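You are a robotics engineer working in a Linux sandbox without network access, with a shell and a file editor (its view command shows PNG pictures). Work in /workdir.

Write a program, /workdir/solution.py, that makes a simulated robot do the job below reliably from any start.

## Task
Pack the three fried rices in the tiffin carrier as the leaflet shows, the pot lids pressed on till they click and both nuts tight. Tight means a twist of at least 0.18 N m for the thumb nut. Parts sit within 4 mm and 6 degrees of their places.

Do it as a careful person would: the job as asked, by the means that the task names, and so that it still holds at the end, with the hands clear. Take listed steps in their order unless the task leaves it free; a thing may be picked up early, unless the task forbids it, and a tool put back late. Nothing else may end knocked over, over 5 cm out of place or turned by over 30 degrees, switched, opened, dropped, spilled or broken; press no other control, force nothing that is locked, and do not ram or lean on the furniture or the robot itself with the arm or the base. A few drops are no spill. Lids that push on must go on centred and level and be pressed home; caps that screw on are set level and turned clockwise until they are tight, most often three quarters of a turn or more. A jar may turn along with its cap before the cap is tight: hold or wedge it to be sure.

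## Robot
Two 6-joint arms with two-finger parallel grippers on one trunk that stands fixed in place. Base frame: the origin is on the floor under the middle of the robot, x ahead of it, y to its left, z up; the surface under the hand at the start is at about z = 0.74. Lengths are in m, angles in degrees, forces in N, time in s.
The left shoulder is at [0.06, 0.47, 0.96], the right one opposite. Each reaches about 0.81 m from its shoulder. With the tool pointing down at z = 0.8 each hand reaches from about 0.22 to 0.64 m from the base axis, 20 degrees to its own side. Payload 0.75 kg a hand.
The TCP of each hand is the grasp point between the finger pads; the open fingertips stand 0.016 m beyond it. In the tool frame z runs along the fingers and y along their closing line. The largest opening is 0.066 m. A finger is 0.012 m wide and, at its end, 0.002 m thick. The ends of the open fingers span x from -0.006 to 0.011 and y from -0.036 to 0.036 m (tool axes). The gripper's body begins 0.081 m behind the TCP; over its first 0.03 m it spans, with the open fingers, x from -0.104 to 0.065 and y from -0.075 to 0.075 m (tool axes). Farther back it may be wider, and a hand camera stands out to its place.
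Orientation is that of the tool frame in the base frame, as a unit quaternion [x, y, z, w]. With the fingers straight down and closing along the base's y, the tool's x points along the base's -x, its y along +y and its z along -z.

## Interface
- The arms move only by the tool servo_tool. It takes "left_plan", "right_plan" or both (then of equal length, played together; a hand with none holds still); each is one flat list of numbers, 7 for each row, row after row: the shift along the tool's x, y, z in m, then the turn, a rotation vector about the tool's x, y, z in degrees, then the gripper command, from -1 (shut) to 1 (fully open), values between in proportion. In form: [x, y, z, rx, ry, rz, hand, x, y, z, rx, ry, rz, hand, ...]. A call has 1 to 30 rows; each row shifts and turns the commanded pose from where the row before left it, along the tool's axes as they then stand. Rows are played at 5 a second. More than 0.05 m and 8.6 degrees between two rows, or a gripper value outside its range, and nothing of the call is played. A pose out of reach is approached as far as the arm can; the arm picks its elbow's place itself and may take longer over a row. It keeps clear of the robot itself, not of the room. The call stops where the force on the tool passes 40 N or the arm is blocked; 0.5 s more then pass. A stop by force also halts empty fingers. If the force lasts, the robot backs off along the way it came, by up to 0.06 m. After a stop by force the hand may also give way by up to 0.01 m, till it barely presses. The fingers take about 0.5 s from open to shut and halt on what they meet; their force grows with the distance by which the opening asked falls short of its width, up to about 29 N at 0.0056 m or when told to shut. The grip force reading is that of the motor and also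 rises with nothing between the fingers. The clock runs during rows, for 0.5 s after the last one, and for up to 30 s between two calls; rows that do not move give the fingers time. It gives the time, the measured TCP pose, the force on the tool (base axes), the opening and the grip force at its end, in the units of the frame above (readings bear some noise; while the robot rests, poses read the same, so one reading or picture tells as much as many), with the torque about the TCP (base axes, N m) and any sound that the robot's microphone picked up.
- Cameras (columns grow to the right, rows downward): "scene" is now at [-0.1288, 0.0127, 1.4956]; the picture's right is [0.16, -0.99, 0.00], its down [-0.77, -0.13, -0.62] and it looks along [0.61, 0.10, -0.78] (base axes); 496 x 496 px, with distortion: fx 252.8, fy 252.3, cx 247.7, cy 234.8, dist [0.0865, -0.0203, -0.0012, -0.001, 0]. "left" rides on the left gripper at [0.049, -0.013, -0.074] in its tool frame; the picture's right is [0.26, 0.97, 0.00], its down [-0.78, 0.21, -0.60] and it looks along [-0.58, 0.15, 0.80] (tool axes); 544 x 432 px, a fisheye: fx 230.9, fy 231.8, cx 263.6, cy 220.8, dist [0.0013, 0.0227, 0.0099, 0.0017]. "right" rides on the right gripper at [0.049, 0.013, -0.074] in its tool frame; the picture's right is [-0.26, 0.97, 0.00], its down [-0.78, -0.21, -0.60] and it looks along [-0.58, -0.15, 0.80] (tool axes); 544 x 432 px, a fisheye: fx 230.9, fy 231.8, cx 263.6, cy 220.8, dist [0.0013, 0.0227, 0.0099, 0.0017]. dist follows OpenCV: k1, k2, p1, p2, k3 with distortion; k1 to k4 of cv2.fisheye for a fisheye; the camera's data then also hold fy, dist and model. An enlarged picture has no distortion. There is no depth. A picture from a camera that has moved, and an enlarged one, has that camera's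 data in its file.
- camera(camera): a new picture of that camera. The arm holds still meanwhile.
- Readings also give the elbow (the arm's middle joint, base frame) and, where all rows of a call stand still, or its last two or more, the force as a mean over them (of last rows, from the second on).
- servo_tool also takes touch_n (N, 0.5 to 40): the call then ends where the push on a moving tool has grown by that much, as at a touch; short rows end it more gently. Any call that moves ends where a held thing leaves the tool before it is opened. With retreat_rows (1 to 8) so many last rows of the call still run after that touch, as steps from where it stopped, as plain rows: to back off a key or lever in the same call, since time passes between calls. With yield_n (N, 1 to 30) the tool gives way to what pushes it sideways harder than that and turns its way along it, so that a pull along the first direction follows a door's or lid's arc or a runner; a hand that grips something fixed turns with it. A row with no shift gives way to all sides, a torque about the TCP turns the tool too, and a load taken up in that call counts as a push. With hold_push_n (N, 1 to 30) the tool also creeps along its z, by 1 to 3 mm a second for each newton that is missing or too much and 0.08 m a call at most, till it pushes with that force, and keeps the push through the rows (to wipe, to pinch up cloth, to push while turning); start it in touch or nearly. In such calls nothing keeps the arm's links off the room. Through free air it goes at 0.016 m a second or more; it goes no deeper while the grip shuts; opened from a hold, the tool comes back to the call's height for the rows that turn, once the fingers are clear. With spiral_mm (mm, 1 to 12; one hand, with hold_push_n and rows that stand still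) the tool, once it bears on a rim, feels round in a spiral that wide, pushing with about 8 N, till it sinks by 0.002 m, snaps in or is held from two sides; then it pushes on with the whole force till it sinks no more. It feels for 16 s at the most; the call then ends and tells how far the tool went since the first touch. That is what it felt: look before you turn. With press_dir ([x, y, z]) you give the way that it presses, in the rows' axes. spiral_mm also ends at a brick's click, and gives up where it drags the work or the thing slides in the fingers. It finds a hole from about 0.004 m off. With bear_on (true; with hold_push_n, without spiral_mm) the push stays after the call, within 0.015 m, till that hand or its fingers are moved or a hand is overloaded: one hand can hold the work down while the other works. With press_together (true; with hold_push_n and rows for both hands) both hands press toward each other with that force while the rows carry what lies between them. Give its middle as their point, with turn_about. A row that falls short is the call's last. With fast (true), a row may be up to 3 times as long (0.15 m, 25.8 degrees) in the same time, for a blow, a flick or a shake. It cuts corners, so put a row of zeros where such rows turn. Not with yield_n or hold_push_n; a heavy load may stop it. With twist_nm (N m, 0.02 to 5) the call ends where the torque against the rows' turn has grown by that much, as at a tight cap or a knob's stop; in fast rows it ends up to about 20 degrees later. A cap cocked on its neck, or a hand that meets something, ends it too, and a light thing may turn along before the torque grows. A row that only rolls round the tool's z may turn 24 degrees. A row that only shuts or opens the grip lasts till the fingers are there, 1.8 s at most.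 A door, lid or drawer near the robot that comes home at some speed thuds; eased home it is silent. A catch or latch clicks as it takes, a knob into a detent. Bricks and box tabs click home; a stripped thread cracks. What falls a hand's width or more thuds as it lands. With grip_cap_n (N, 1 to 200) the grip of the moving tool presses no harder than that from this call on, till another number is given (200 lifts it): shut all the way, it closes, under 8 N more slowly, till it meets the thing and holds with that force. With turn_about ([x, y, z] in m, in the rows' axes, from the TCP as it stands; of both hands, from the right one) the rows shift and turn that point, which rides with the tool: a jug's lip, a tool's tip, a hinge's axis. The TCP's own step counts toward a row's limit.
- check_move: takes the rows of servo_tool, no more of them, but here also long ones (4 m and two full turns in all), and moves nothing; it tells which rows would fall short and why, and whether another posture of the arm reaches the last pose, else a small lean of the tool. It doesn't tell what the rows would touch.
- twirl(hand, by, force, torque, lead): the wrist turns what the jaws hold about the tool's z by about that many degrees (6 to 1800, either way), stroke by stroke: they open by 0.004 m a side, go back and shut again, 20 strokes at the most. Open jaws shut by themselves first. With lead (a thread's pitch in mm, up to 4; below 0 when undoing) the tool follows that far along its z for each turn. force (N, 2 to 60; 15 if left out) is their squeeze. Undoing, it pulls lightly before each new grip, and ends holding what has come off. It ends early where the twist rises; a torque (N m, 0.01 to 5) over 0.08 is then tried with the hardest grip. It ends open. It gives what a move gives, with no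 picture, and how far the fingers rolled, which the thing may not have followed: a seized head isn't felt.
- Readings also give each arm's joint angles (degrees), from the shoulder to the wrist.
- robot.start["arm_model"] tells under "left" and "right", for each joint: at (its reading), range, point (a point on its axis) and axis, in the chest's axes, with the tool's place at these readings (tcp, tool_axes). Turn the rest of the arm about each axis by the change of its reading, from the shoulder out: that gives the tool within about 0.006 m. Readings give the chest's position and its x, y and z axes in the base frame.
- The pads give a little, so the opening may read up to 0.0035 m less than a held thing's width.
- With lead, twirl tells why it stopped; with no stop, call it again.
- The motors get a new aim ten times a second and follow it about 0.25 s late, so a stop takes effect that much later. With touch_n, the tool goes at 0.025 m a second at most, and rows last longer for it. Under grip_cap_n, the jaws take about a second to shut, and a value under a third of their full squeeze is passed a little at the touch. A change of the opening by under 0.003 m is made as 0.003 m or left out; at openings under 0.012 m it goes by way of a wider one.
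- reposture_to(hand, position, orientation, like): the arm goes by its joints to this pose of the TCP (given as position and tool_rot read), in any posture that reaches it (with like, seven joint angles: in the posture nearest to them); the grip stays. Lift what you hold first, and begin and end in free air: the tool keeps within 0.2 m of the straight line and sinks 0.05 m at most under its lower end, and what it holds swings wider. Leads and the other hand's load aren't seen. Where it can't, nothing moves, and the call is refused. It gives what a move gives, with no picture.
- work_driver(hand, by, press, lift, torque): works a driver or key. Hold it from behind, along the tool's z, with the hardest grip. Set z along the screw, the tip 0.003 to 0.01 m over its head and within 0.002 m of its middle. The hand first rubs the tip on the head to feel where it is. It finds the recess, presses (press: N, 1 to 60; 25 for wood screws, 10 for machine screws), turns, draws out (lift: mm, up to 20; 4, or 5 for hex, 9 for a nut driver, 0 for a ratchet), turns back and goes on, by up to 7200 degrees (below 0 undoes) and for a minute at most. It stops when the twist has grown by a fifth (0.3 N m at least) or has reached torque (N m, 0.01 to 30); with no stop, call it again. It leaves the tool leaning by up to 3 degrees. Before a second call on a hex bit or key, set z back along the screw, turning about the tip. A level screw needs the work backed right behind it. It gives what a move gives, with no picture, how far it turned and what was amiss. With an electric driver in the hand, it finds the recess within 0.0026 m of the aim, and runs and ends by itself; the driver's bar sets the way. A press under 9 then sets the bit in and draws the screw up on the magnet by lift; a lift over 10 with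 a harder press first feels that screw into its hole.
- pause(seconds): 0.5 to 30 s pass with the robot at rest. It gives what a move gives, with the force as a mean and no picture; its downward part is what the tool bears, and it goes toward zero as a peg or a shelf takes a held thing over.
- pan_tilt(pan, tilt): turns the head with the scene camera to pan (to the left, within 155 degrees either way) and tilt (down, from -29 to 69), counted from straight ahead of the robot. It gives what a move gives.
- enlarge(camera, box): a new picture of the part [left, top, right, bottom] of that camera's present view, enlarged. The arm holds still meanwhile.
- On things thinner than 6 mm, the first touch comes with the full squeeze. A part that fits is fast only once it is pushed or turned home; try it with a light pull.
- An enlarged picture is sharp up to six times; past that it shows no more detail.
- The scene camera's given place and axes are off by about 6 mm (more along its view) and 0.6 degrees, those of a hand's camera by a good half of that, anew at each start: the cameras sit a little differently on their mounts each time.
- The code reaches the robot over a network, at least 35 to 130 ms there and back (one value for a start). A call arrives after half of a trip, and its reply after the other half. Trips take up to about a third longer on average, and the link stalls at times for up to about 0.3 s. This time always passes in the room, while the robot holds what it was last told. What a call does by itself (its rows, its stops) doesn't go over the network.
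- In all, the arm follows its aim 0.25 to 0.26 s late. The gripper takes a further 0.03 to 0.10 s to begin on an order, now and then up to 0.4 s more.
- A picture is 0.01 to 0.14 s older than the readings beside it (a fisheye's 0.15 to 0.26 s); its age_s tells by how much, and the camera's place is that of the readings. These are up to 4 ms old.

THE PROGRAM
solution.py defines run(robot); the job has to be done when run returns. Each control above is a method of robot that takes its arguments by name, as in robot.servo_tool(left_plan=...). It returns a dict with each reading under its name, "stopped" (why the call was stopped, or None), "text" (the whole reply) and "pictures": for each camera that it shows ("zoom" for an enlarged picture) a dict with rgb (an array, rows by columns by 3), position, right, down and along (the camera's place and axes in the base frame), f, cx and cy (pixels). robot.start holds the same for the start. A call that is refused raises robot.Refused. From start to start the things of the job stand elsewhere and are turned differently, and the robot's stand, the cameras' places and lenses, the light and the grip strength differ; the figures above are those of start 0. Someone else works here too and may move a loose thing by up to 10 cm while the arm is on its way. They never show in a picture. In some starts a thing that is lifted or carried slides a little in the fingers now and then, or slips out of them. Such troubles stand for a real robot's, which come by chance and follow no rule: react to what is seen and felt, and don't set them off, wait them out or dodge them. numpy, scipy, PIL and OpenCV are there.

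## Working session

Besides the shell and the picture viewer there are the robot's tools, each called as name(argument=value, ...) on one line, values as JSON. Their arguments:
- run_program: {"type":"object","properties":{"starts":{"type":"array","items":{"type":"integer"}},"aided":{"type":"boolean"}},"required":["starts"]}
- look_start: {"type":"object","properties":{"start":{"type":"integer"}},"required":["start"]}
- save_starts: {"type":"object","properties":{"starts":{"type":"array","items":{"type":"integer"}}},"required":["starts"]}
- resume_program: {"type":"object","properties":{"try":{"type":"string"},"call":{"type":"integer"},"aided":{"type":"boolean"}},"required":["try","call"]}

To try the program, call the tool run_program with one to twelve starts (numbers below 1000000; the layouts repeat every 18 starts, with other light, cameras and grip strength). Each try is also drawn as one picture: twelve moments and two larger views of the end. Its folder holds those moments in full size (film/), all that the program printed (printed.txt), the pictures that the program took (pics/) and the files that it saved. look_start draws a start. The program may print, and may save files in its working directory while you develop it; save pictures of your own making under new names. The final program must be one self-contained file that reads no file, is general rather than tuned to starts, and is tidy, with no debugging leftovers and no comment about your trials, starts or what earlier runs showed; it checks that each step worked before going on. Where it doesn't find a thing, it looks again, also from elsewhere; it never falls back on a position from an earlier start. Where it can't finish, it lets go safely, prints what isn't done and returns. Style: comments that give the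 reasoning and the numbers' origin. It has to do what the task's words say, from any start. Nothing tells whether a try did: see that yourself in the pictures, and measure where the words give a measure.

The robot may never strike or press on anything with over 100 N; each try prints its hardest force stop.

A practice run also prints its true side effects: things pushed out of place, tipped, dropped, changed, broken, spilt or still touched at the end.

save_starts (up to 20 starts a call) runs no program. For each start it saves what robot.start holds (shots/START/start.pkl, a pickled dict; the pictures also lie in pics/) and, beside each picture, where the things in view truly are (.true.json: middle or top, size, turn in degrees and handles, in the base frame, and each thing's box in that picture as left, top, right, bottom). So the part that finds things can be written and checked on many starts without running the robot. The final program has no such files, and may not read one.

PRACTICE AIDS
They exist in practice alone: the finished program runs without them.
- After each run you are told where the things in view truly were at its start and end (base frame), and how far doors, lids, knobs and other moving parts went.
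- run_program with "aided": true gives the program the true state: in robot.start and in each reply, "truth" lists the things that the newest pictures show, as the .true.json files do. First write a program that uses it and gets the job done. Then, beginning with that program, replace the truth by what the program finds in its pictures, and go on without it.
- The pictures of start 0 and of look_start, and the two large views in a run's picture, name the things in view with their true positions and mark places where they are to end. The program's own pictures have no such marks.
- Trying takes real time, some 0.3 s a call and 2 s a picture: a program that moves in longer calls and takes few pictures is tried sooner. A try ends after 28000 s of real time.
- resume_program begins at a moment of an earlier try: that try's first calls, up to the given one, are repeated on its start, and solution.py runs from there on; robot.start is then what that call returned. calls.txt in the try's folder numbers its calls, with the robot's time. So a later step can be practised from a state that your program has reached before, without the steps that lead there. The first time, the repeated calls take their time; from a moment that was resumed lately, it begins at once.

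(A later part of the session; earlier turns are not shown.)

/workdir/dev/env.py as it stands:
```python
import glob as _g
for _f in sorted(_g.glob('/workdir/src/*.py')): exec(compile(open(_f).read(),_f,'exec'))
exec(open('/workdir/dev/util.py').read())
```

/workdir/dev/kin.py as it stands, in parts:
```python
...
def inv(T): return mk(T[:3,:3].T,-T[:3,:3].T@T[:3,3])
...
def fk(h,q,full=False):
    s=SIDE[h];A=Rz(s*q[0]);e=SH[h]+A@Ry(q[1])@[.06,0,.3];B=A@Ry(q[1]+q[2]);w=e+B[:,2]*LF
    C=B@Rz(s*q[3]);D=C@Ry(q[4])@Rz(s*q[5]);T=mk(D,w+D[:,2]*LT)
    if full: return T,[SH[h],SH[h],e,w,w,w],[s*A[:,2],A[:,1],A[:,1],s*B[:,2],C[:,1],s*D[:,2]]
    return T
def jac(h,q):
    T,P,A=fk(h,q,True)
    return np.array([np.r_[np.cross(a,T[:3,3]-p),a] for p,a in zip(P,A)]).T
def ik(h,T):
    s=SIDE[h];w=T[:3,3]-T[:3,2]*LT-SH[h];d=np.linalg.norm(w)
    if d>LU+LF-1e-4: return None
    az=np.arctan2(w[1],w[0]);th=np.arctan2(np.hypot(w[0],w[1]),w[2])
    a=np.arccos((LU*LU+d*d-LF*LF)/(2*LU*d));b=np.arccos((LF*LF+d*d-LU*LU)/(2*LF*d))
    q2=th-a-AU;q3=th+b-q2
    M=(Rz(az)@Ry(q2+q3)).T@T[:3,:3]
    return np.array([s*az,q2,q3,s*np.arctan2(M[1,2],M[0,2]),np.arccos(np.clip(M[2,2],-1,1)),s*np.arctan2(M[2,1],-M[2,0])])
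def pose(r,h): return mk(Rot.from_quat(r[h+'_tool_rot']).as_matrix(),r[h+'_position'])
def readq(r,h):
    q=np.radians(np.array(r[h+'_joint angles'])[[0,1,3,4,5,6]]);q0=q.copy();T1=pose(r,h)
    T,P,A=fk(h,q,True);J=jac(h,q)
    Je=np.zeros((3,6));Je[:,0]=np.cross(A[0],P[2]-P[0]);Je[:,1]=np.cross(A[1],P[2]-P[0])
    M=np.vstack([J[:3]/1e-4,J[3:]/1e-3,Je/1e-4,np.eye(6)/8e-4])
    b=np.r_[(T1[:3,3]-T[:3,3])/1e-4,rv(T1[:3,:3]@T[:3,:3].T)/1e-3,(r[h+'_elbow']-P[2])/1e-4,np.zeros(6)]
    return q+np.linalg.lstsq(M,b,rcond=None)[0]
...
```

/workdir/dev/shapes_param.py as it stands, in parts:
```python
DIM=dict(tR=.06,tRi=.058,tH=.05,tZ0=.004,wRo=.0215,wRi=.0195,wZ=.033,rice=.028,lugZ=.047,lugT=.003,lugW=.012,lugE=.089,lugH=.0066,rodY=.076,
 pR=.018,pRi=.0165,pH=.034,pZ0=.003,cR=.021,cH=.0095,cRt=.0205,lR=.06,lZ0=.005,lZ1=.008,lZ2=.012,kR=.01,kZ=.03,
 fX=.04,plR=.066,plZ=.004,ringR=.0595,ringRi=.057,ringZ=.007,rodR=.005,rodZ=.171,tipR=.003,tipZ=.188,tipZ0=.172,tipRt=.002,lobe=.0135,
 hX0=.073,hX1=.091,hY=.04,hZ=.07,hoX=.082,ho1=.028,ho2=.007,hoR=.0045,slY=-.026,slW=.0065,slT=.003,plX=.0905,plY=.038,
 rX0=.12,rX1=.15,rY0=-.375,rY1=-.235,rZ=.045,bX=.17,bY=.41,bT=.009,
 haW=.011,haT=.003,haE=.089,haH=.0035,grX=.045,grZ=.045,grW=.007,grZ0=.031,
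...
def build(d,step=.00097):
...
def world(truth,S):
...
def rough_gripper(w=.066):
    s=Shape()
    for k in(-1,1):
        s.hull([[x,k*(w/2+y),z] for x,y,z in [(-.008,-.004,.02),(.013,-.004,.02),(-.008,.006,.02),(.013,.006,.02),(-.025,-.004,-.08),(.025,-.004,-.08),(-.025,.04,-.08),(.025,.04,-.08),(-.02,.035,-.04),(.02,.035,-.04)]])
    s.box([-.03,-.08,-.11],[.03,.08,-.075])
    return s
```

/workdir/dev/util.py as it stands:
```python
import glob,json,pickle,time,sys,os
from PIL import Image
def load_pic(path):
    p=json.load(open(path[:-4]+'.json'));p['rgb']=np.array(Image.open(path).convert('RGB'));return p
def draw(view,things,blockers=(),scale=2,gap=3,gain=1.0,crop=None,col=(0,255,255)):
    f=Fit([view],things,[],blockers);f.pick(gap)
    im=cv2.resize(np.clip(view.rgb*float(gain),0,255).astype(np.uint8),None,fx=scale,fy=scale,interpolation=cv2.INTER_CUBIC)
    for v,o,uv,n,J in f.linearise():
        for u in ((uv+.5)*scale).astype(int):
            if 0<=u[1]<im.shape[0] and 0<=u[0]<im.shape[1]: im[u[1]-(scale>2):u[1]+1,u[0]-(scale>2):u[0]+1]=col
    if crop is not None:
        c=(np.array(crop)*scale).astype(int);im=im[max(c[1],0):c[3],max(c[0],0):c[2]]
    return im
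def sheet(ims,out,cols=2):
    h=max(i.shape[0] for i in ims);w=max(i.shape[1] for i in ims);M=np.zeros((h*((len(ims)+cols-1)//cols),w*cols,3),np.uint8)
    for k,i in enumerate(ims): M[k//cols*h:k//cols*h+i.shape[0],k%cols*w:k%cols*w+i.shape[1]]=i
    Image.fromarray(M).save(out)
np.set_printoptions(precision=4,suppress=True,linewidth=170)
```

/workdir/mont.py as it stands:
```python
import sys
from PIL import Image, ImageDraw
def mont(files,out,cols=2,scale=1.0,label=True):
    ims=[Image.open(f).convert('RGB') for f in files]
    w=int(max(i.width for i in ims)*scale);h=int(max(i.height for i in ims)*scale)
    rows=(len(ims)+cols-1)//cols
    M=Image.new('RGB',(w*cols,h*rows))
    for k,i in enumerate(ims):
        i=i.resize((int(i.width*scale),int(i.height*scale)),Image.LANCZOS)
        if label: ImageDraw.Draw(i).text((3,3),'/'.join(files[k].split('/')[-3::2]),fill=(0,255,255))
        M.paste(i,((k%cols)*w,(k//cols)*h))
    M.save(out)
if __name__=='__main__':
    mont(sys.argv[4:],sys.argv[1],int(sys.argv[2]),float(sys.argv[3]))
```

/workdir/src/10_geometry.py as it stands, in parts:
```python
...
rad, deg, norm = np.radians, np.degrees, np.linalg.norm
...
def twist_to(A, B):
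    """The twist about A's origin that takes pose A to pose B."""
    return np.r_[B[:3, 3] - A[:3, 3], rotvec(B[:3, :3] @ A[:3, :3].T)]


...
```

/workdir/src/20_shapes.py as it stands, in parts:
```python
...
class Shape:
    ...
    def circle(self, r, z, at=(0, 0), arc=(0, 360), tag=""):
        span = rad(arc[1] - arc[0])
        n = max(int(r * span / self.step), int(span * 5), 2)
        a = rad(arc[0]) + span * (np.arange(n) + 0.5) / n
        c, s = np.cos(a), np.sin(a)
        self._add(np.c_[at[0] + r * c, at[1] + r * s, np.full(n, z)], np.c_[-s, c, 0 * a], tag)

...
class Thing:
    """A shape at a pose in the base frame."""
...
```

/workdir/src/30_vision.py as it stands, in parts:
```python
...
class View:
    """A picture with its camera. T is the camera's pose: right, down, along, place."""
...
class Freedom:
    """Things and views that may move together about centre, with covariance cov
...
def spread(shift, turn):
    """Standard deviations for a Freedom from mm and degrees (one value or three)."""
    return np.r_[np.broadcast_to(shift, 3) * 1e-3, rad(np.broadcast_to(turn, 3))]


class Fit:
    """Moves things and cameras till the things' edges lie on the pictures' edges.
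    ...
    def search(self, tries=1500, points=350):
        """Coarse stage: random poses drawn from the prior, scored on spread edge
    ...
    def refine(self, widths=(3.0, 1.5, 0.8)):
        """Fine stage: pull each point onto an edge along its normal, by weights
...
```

```bash
cd /workdir && cat > dev/id1.py <<'EOF'
exec(open('/workdir/dev/env.py').read());exec(open('/workdir/dev/shapes_param.py').read())
import kin
DIM.update(pickle.load(open('/workdir/tmp/dim.pkl','rb')));S=build(DIM);OUT={}
for st in(2,6,14):
    log=pickle.load(open(f'/workdir/runs/006_start{st}/log.pkl','rb'));W=world(log[0][3]['truth'],S)
    for h in('left','right'):
        rows=[];prev=None
        for tag,cl,cr,r,k in log:
            if tag=='pic' and k['h']==h:
                v=View(r['pictures'][h]);T=kin.pose(k['read'],h);mount=inv(T)@v.T
                if prev is None: M0=mount
                g=Thing('g',rough_gripper(),T if prev is None else prev@T);v.T=g.T@M0
                f=Fit([v],W,[Freedom([v,g],g.p,spread(8,3.5) if prev is None else spread(4,1))],[g]).search().refine().refine((1,.8))
                prev=g.T@inv(T);q=kin.readq(k['read'],h);qc=kin.ik(h,cl if h=='left' else cr)
                rows.append((qc,q,g.T,f.score,np.r_[k['read'][h+'_contact_force'],k['read'][h+'_wrist_torque']]))
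        OUT[st,h]=rows;print(st,h,np.round([min(r[3] for r in rows),np.mean([r[3] for r in rows])],2))
pickle.dump(OUT,open('/workdir/tmp/id1.pkl','wb'))
EOF
cd dev && python id1.py && cat > plot.py <<'EOF'
import numpy as np,cv2
def plot(series,w=400,h=300,title='',pts=True):
    im=np.full((h,w,3),255,np.uint8);X=np.concatenate([s[0] for s in series]);Y=np.concatenate([s[1] for s in series])
    x0,x1,y0,y1=X.min(),X.max()+1e-9,Y.min(),Y.max()+1e-9;cols=[(200,0,0),(0,140,0),(0,0,220),(200,120,0),(150,0,150),(0,150,150)]
    for c,(x,y) in zip(cols,series):
        P=np.c_[40+(np.array(x)-x0)/(x1-x0)*(w-50),h-20-(np.array(y)-y0)/(y1-y0)*(h-45)].astype(np.int32)
        cv2.polylines(im,[P],False,c,1,cv2.LINE_AA)
        if pts:
            for p in P:cv2.circle(im,tuple(map(int,p)),2,c,-1)
    for t,p in((f'{y1:.2f}',(0,30)),(f'{y0:.2f}',(0,h-20)),(f'{x0:.2f}',(35,h-5)),(f'{x1:.2f}',(w-45,h-5)),(title,(60,12))):cv2.putText(im,t,p,0,.4,(0,0,0),1,cv2.LINE_AA)
    return im
EOF
cat > id2.py <<'EOF'
exec(open('/workdir/dev/env.py').read());import kin;from plot import plot
O=pickle.load(open('/workdir/tmp/id1.pkl','rb'));ims=[]
for key in[(2,'left'),(2,'right')]:
    h=key[1];R=O[key];qc=deg(np.array([r[0] for r in R]));q=deg(np.array([r[1] for r in R]));qt=deg(np.array([kin.ik(h,r[2]) for r in R]))
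    for j in range(6): ims.append(plot([(qc[:,j]-qc[0,j],q[:,j]-qc[0,j]),(qc[:,j]-qc[0,j],qt[:,j]-qt[:,j].mean()+q[:,j].mean()-qc[0,j])],title=f'{key} q{j+1} red read, green true vs cmd'))
sheet(ims,'/workdir/tmp/a.png',3)
EOF
python id2.py
```

```text
2 left [0.7  0.73]
2 right [0.71 0.73]
6 left [0.7  0.71]
6 right [0.77 0.78]
14 left [0.72 0.74]
14 right [0.74 0.76]
```

View /workdir/tmp/a.png

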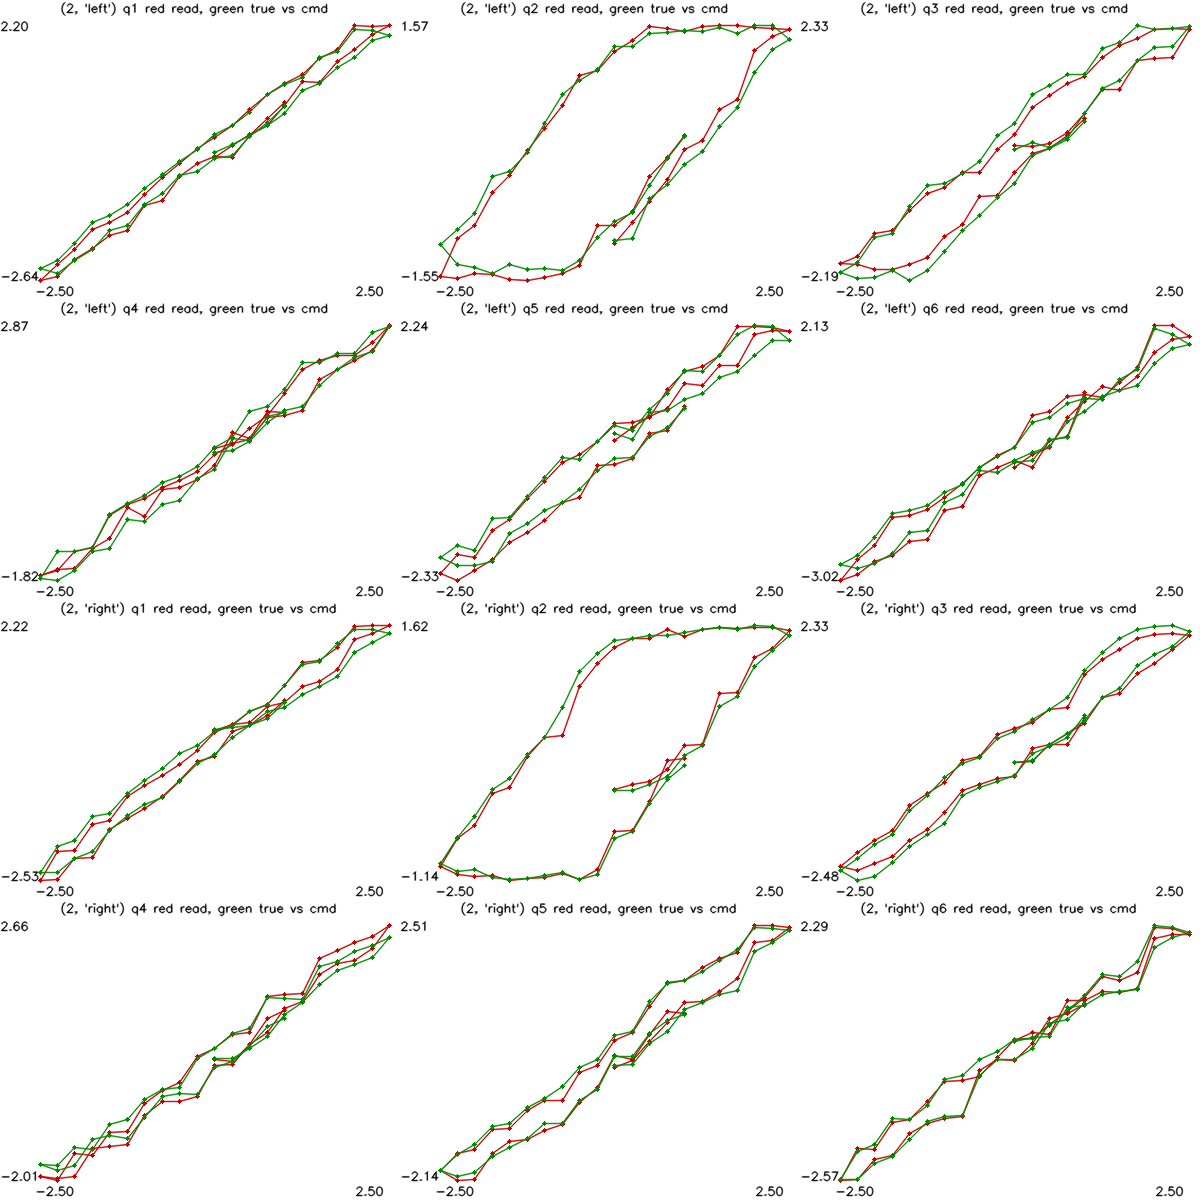

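```bash
cd /workdir/dev && cat > id3.py <<'EOF'
exec(open('/workdir/dev/env.py').read());import kin;from plot import plot
O=pickle.load(open('/workdir/tmp/id1.pkl','rb'));ims=[];OUT={}
for st in(2,6,14):
    log=pickle.load(open(f'/workdir/runs/006_start{st}/log.pkl','rb'))
    for h in('left','right'):
        def cam(p): return pose(p['position'],Rotation.from_matrix(np.column_stack([p[k] for k in("right","down","along")])).as_matrix())
        M=inv(kin.pose(log[0][3],h))@cam(log[0][3]['pictures'][h])
        P=[(r,k) for tag,cl,cr,r,k in log if tag=='pic' and k['h']==h]
        if st==2:print(M,[k for k in P[0][0]],{k:v for k,v in P[0][0]['pictures'][h].items() if k!='rgb'},P[0][0]['text'])
        M0=inv(kin.pose(P[0][1]['read'],h))@cam(P[0][0]['pictures'][h])
        R=O[st,h];qc=deg(np.array([r[0] for r in R]));q=deg(np.array([r[1] for r in R]));qt=deg(np.array([kin.ik(h,r[2]@M0@inv(M)) for r in R]))
        qp=deg(np.array([kin.ik(h,cam(r['pictures'][h])@inv(M)) for r,k in P]))
        OUT[st,h]=(qc,q,qp,qt)
        print(st,h,'true-read sd',(qt-q).std(0).round(2),'true-pic',(qt-qp).std(0).round(2),'pic-read',(qp-q).std(0).round(2))
        if (st,h) in((2,'left'),(14,'right'),(6,'left')):
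            for j in range(6): ims.append(plot([(np.arange(len(q)),(qt-qp)[:,j]-(qt-qp)[:,j].mean()),(np.arange(len(q)),(qp-qp[0])[:,j]*.1),(np.arange(len(q)),(qc-qp)[:,j]*.3)],h=230,title=f'{st} {h} q{j+1} r: true-pic g: pic*.1 b:(cmd-pic)*.3'))
sheet(ims,'/workdir/tmp/a.png',3);pickle.dump(OUT,open('/workdir/tmp/id3.pkl','wb'))
EOF
python id3.py
```

```text
[[ 0.2548 -0.7746 -0.5788  0.0484]
 [ 0.967   0.2037  0.1532 -0.0132]
 [-0.0008 -0.5988  0.8009 -0.0738]
 [ 0.      0.      0.      1.    ]] ['stopped', 'text', 'taken', 'truth', 'pictures'] {'position': array([0.3427, 0.2821, 0.9979]), 'right': array([ 0.433 ,  0.8993, -0.0602]), 'down': array([ 0.6107, -0.2436,  0.7535]), 'along': array([ 0.6629, -0.363 , -0.6548]), 'f': 230.9, 'cx': 263.6, 'cy': 220.8, 'fy': 231.8, 'dist': array([0.0013, 0.0227, 0.0099, 0.0017]), 'model': 'fisheye', 'age_s': 0.228} taken
2 left true-read sd [0.1  0.12 0.15 0.13 0.15 0.13] true-pic [0.09 0.12 0.15 0.14 0.16 0.13] pic-read [0.03 0.04 0.05 0.03 0.05 0.05]
[[-0.2567 -0.7755 -0.5768  0.0504]
 [ 0.9665 -0.2059 -0.1534  0.0132]
 [ 0.0002 -0.5969  0.8023 -0.0732]
 [ 0.      0.      0.      1.    ]] ['stopped', 'text', 'taken', 'truth', 'pictures'] {'position': array([ 0.3213, -0.2286,  0.9934]), 'right': array([-0.431 ,  0.9004,  0.0592]), 'down': array([0.6134, 0.2442, 0.7511]), 'along': array([ 0.6618,  0.3601, -0.6575]), 'f': 230.9, 'cx': 263.6, 'cy': 220.8, 'fy': 231.8, 'dist': array([0.0013, 0.0227, 0.0099, 0.0017]), 'model': 'fisheye', 'age_s': 0.238} taken
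2 right true-read sd [0.1  0.08 0.1  0.13 0.09 0.09] true-pic [0.1  0.09 0.11 0.15 0.09 0.09] pic-read [0.03 0.04 0.03 0.04 0.04 0.04]
6 left true-read sd [0.07 0.06 0.07 0.09 0.08 0.08] true-pic [0.09 0.07 0.08 0.13 0.11 0.1 ] pic-read [0.04 0.04 0.05 0.06 0.07 0.07]
6 right true-read sd [0.04 0.05 0.08 0.09 0.08 0.07] true-pic [0.03 0.05 0.07 0.07 0.05 0.06] pic-read [0.04 0.05 0.06 0.07 0.09 0.06]
14 left true-read sd [0.19 0.15 0.16 0.13 0.16 0.14] true-pic [0.21 0.16 0.17 0.15 0.16 0.17] pic-read [0.03 0.04 0.04 0.04 0.04 0.06]
14 right true-read sd [0.03 0.05 0.07 0.04 0.06 0.05] true-pic [0.04 0.04 0.06 0.07 0.08 0.08] pic-read [0.04 0.05 0.05 0.06 0.08 0.06]
```

View /workdir/tmp/a.png

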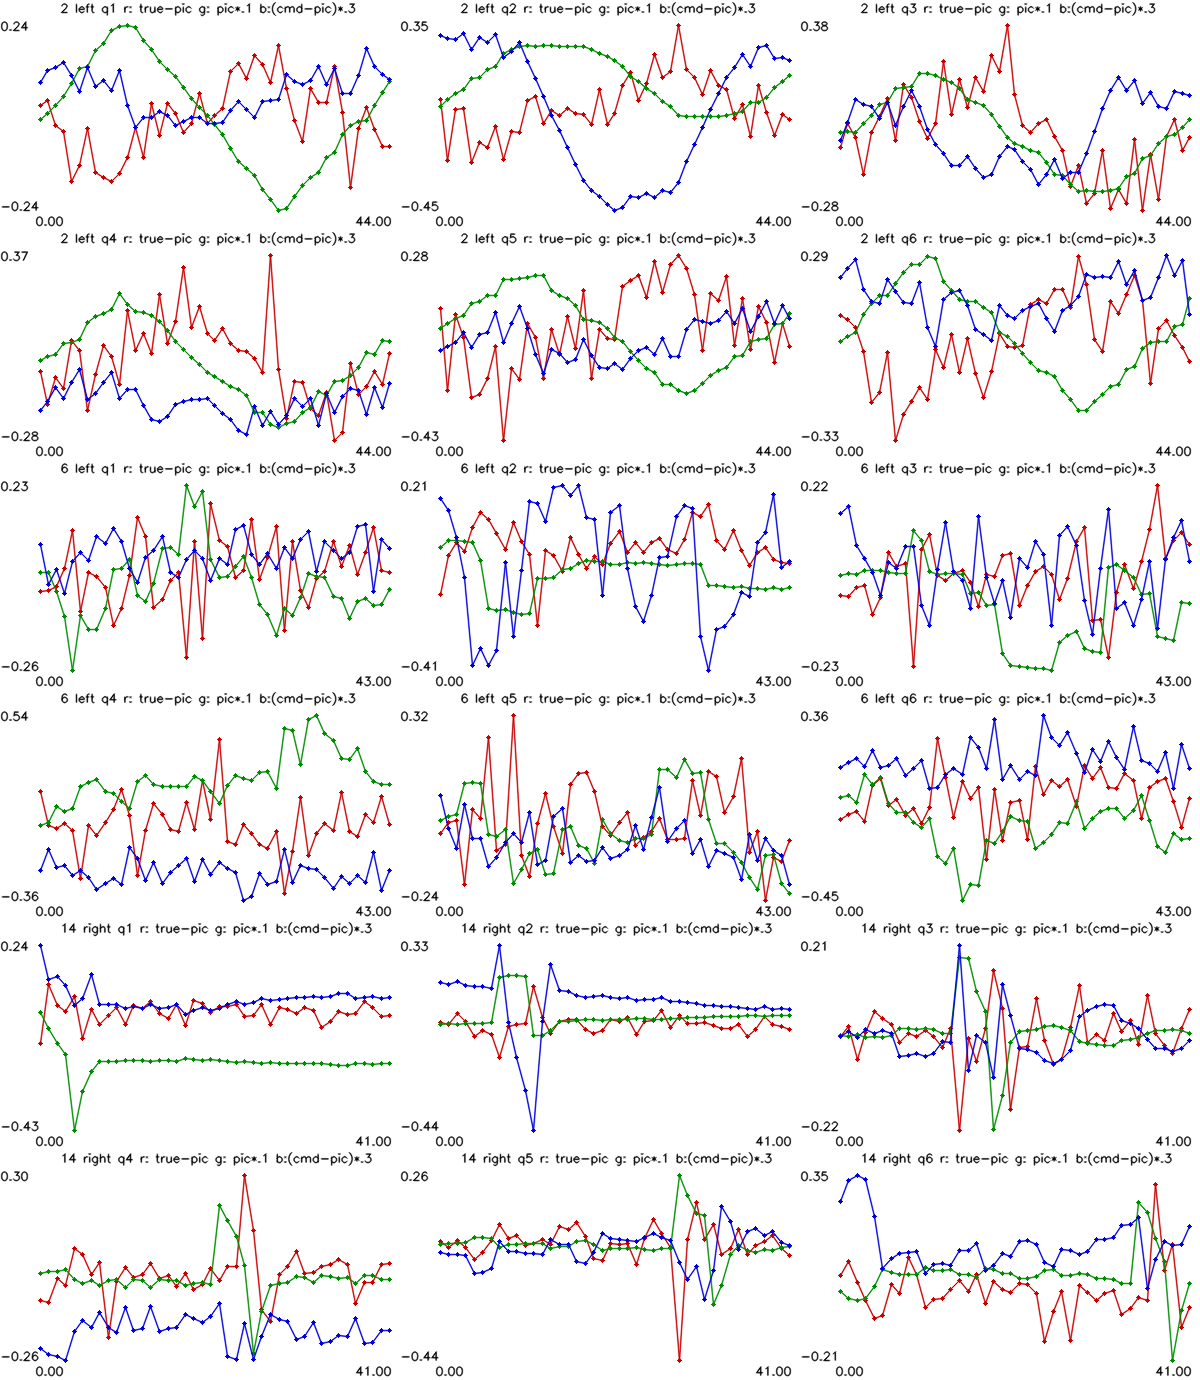

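```bash
cd /workdir/dev && cat > id4.py <<'EOF'
exec(open('/workdir/dev/env.py').read());import kin;from plot import plot
O=pickle.load(open('/workdir/tmp/id3.pkl','rb'));ims=[]
for key in[(14,'left'),(14,'right')]:
    qc,q,qp,qt=O[key]
    for j in range(6):
        n=np.arange(len(q));m=qc[-1,j]
        ims.append(plot([(n,(q[:,j]-m).clip(-1.2,1.2)),(n,(qp[:,j]-m).clip(-1.2,1.2)),(n,(qc[:,j]-m).clip(-1.2,1.2))],h=230,title=f'{key} q{j+1} r read g pic b cmd'))
sheet(ims,'/workdir/tmp/a.png',3)
qc,q,qp,qt=O[14,'right']
for i in range(28,42): 
    e=twist_to(kin.fk('right',rad(qc[i])),kin.fk('right',rad(q[i])));print((e[:3]*1e3).round(1),deg(e[3:]).round(2),(q[i]-qc[i]).round(2))
EOF
python id4.py
```

```text
[0.3 1.4 2.5] [ 0.49 -0.03  0.11] [-0.07 -0.18 -0.23  0.46  0.07 -0.37]
[-0.4  0.5  3. ] [0.22 0.28 0.1 ] [-0.08 -0.18 -0.38  0.45  0.63 -0.37]
[-0.5  1.2  3.1] [0.39 0.31 0.13] [-0.08 -0.18 -0.41  0.65  0.58 -0.48]
[-1.1  0.6  3.1] [0.18 0.52 0.14] [-0.08 -0.17 -0.46  0.62  0.9  -0.48]
[-0.1  0.8  3.2] [0.23 0.23 0.21] [-0.08 -0.16 -0.46  0.49  0.64 -0.51]
[1.5 2.6 3.4] [ 0.86 -0.27  0.26] [-0.13 -0.17 -0.35  0.7  -0.24 -0.69]
[0.9 1.8 2.6] [ 0.68 -0.09  0.22] [-0.15 -0.16 -0.25  0.66 -0.09 -0.65]
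[-0.2  0.7  2.2] [0.37 0.21 0.26] [-0.15 -0.15 -0.23  0.61  0.3  -0.67]
[-0.1  1.   1.8] [ 0.58  0.17 -0.38] [-0.12 -0.17 -0.11  0.6   0.03  0.02]
[0.2 0.6 1.6] [ 0.38 -0.01 -0.2 ] [-0.07 -0.17 -0.07  0.31 -0.01  0.01]
[-0.7  1.   1.3] [0.5  0.23 0.09] [-0.1  -0.16 -0.03  0.69  0.04 -0.47]
[-0.7  0.9  1.2] [ 0.47  0.23 -0.01] [-0.09 -0.15 -0.02  0.63  0.05 -0.34]
[-0.8  0.5  1.3] [0.3  0.26 0.17] [-0.08 -0.14 -0.07  0.54  0.22 -0.48]
[-0.4  0.5  1.2] [0.28 0.26 0.3 ] [-0.13 -0.07 -0.14  0.57  0.24 -0.67]
```

View /workdir/tmp/a.png

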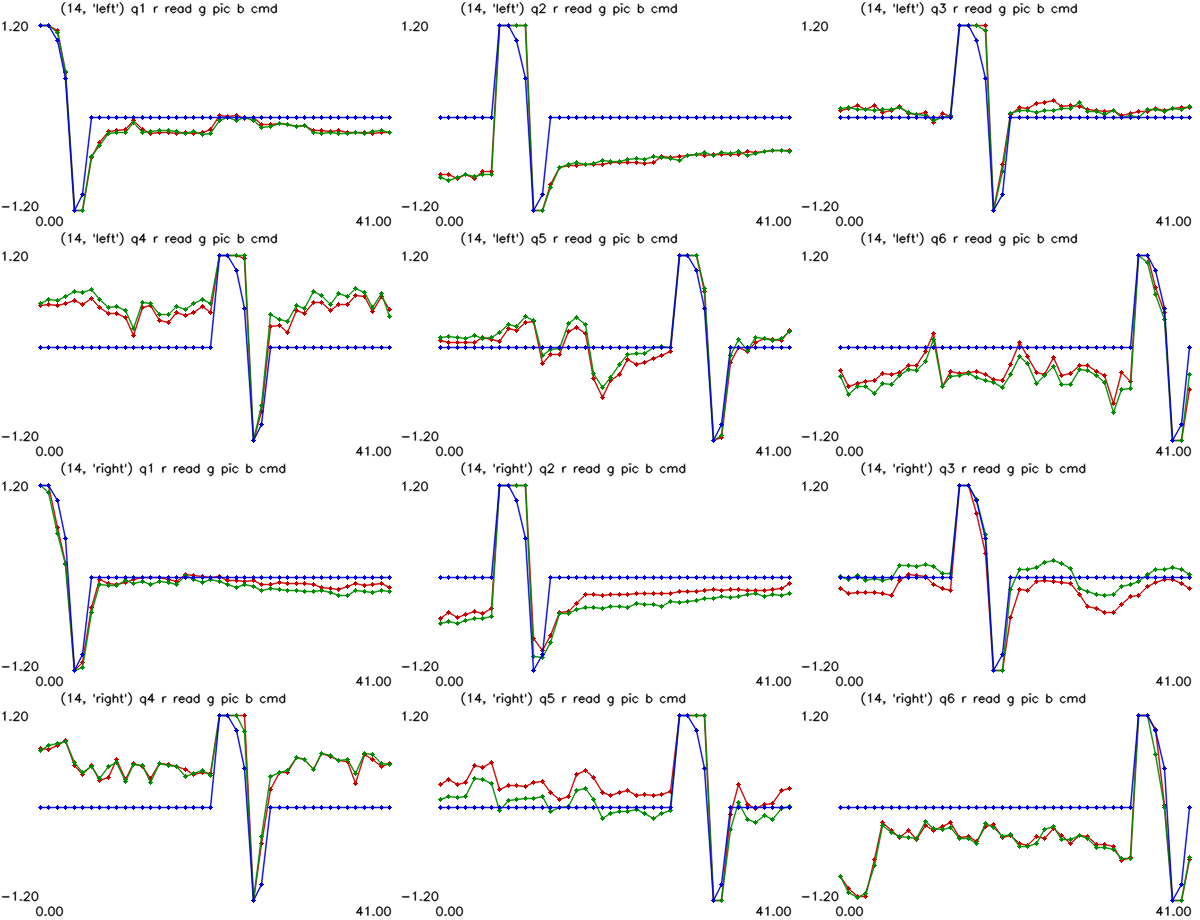

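```bash
cd /workdir/dev && cat > id5.py <<'EOF'
exec(open('/workdir/dev/env.py').read());import kin;from plot import plot
O=pickle.load(open('/workdir/tmp/id1.pkl','rb'))
for key,R in O.items():
    h=key[1];qc=np.array([r[0] for r in R]);q=np.array([r[1] for r in R]);tau=np.array([kin.jac(h,r[1]).T@r[4] for r in R]);lead=qc-q
    out=[]
    for j in range(6):
        p=np.polyfit(lead[:,j],tau[:,j],1);out.append(f'{p[0]:.0f}({np.corrcoef(lead[:,j],tau[:,j])[0,1]:.2f})')
    d=np.diff(q,axis=0);L=deg(lead[1:])
    print(key,out,'D',[round((np.median(L[d[:,j]>rad(.2),j])-np.median(L[d[:,j]<-rad(.2),j]))/2,2) for j in range(6)],'tau sd',tau.std(0).round(2))
EOF
python id5.py; cd ..; ls runs/006_start2/pics | grep png | head -24 | tr '\n' ' '; python mont.py tmp/a.png 4 0.75 $(ls runs/006_start2/pics/*zoom.png | head -8) $(ls runs/006_start14/pics/*zoom.png | head -8)
```

```text
(2, 'left') ['-33(-0.42)', '-73(-0.94)', '-160(-0.81)', '-22(-0.56)', '-91(-0.76)', '-4(-0.52)'] D [np.float64(0.14), np.float64(1.07), np.float64(0.35), np.float64(-0.02), np.float64(0.19), np.float64(0.05)] tau sd [0.26 1.27 1.35 0.13 0.56 0.04]
(2, 'right') ['-39(-0.56)', '-65(-0.91)', '-144(-0.75)', '-21(-0.59)', '-73(-0.65)', '-6(-0.56)'] D [np.float64(0.11), np.float64(1.05), np.float64(0.33), np.float64(0.03), np.float64(0.14), np.float64(-0.05)] tau sd [0.22 1.13 1.18 0.12 0.54 0.04]
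(6, 'left') ['-32(-0.40)', '-34(-0.52)', '-218(-0.85)', '-7(-0.29)', '-40(-0.24)', '-1(-0.16)'] D [np.float64(0.1), np.float64(0.93), np.float64(0.26), np.float64(0.06), np.float64(0.16), np.float64(0.06)] tau sd [0.23 0.74 1.36 0.09 0.73 0.03]
(6, 'right') ['-48(-0.50)', '-34(-0.51)', '-226(-0.87)', '-6(-0.19)', '-31(-0.19)', '-1(-0.12)'] D [np.float64(0.14), np.float64(1.07), np.float64(0.45), np.float64(0.09), np.float64(0.19), np.float64(0.1)] tau sd [0.3  0.82 1.56 0.11 0.83 0.03]
(14, 'left') ['-9(-0.11)', '-37(-0.56)', '-132(-0.53)', '-10(-0.27)', '-29(-0.24)', '-3(-0.37)'] D [np.float64(0.25), np.float64(0.92), np.float64(0.37), np.float64(0.19), np.float64(0.17), np.float64(-0.03)] tau sd [0.2  0.54 0.98 0.1  0.49 0.03]
(14, 'right') ['9(0.11)', '-50(-0.64)', '-95(-0.29)', '-7(-0.27)', '-63(-0.41)', '-3(-0.36)'] D [np.float64(-0.1), np.float64(1.25), np.float64(0.22), np.float64(0.07), np.float64(0.2), np.float64(0.25)] tau sd [0.22 0.57 1.14 0.08 0.58 0.03]
000_left.png 000_right.png 000_scene.png 005_left.png 006_zoom.png 007_right.png 008_zoom.png 010_left.png 011_zoom.png 012_right.png 013_zoom.png 015_left.png 016_zoom.png 017_right.png 018_zoom.png 020_left.png 021_zoom.png 022_right.png 023_zoom.png 027_left.png 028_right.png 030_left.png 031_right.png 033_left.png 
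```

View /workdir/tmp/a.png

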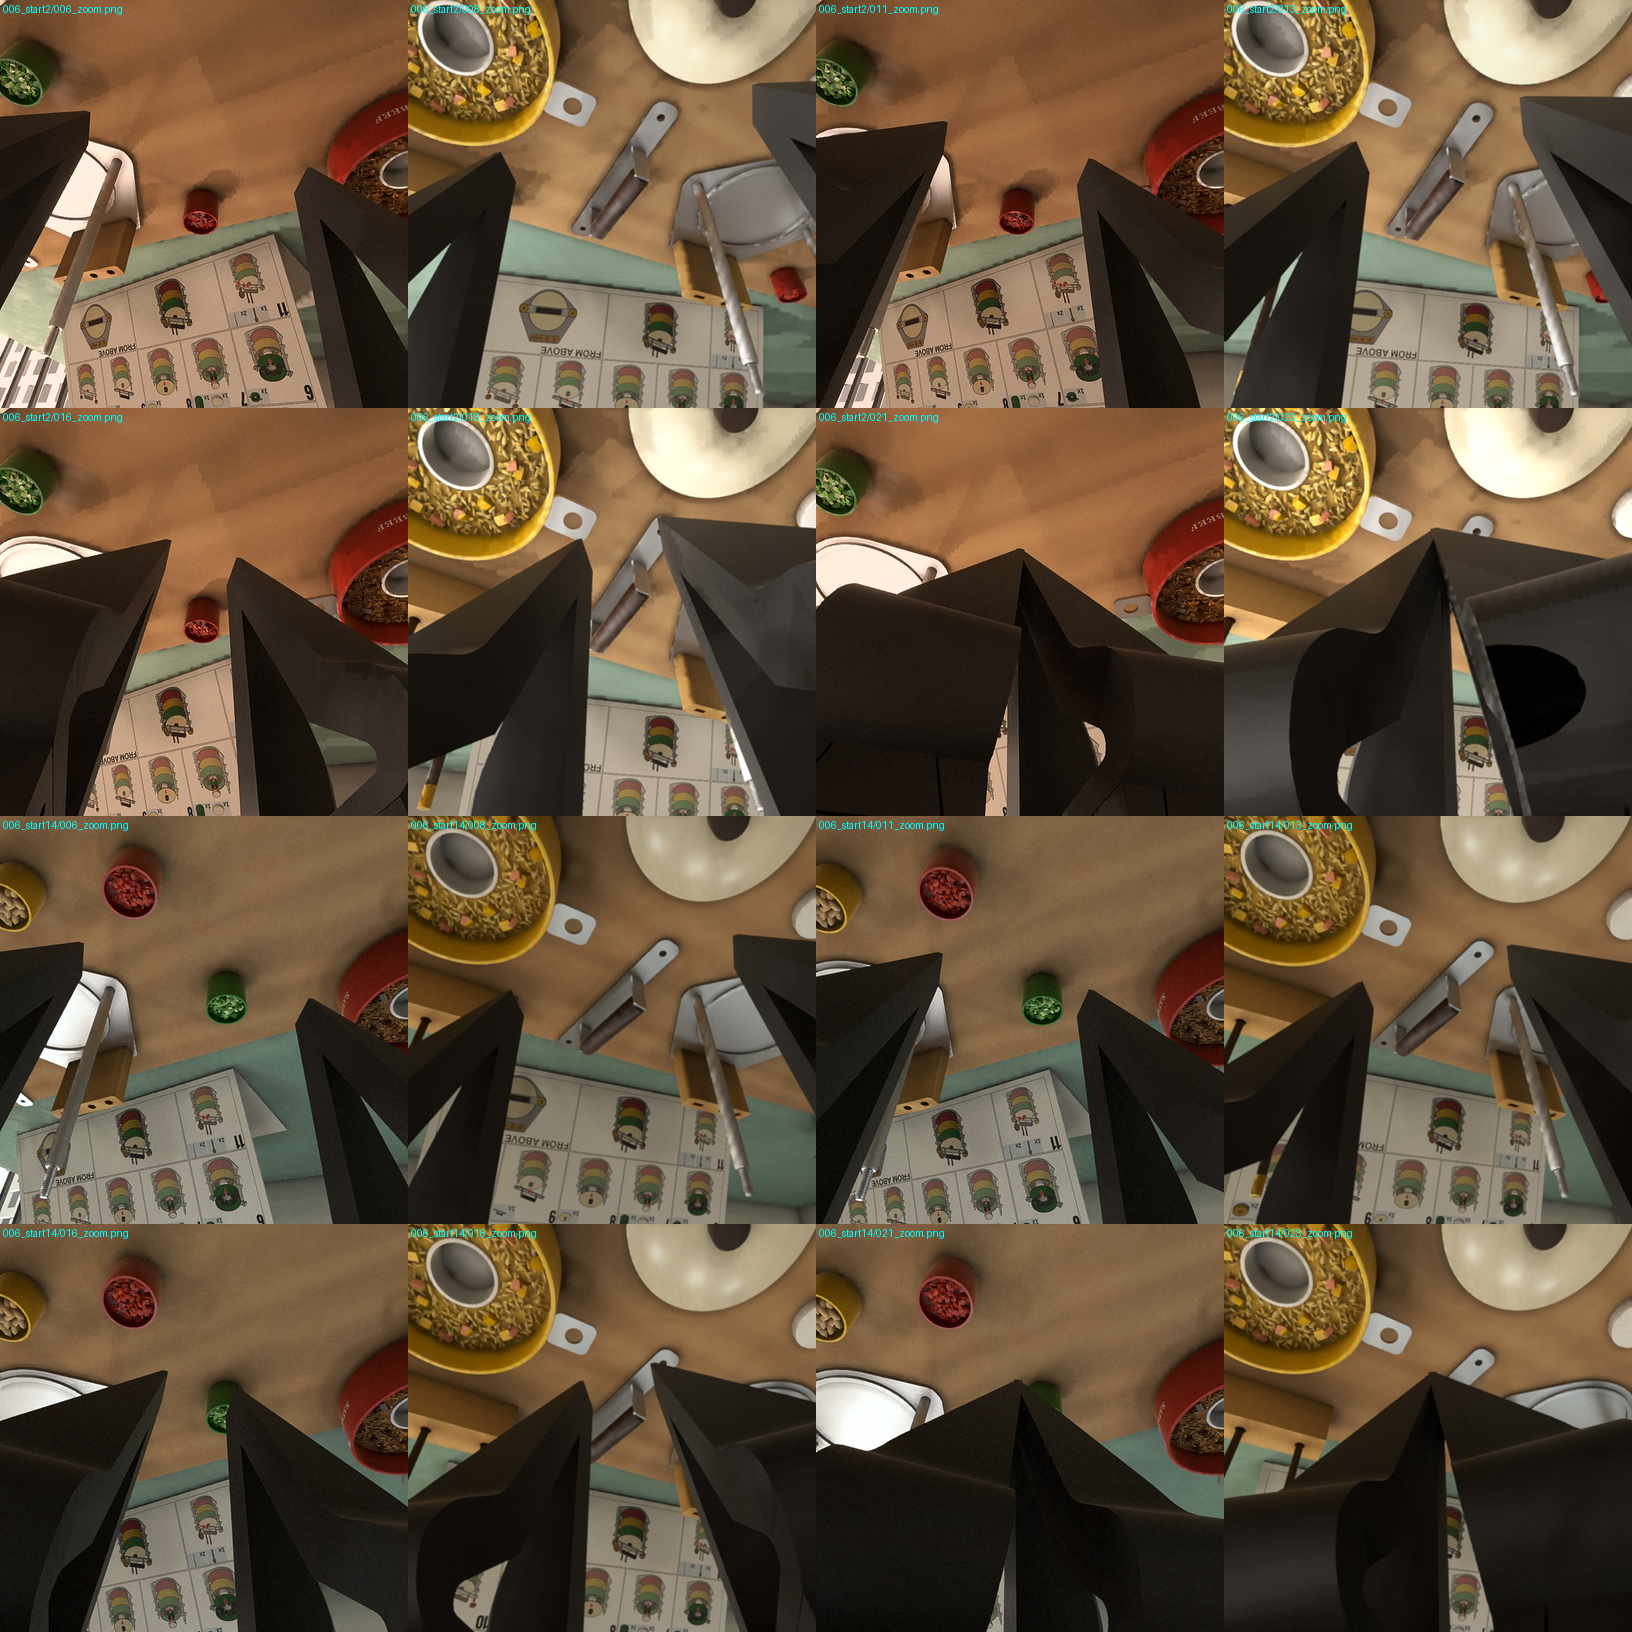

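```bash
cd /workdir/dev && cat > f1.py <<'EOF'
exec(open('/workdir/dev/env.py').read());import kin
log=pickle.load(open('/workdir/runs/006_start2/log.pkl','rb'));ims=[]
for tag,cl,cr,r,k in log:
    if tag in('fing',) and k['h']=='right':
        p=list(r['pictures'].values())[0];print(k['read']['right_width'])
        im=cv2.resize((255*(p['rgb']/255.)**.55).astype(np.uint8),None,fx=1.6,fy=1.6,interpolation=cv2.INTER_CUBIC)
        for x in range(0,544,50):
            for y in range(0,432,50): cv2.drawMarker(im,(int((x+.5)*1.6),int((y+.5)*1.6)),(255,0,0),0,5)
        ims.append(im[int(100*1.6):])
sheet(ims,'/workdir/tmp/a.png',2)
EOF
python f1.py
```

```text
0.0661
0.043
0.0199
0.0
```

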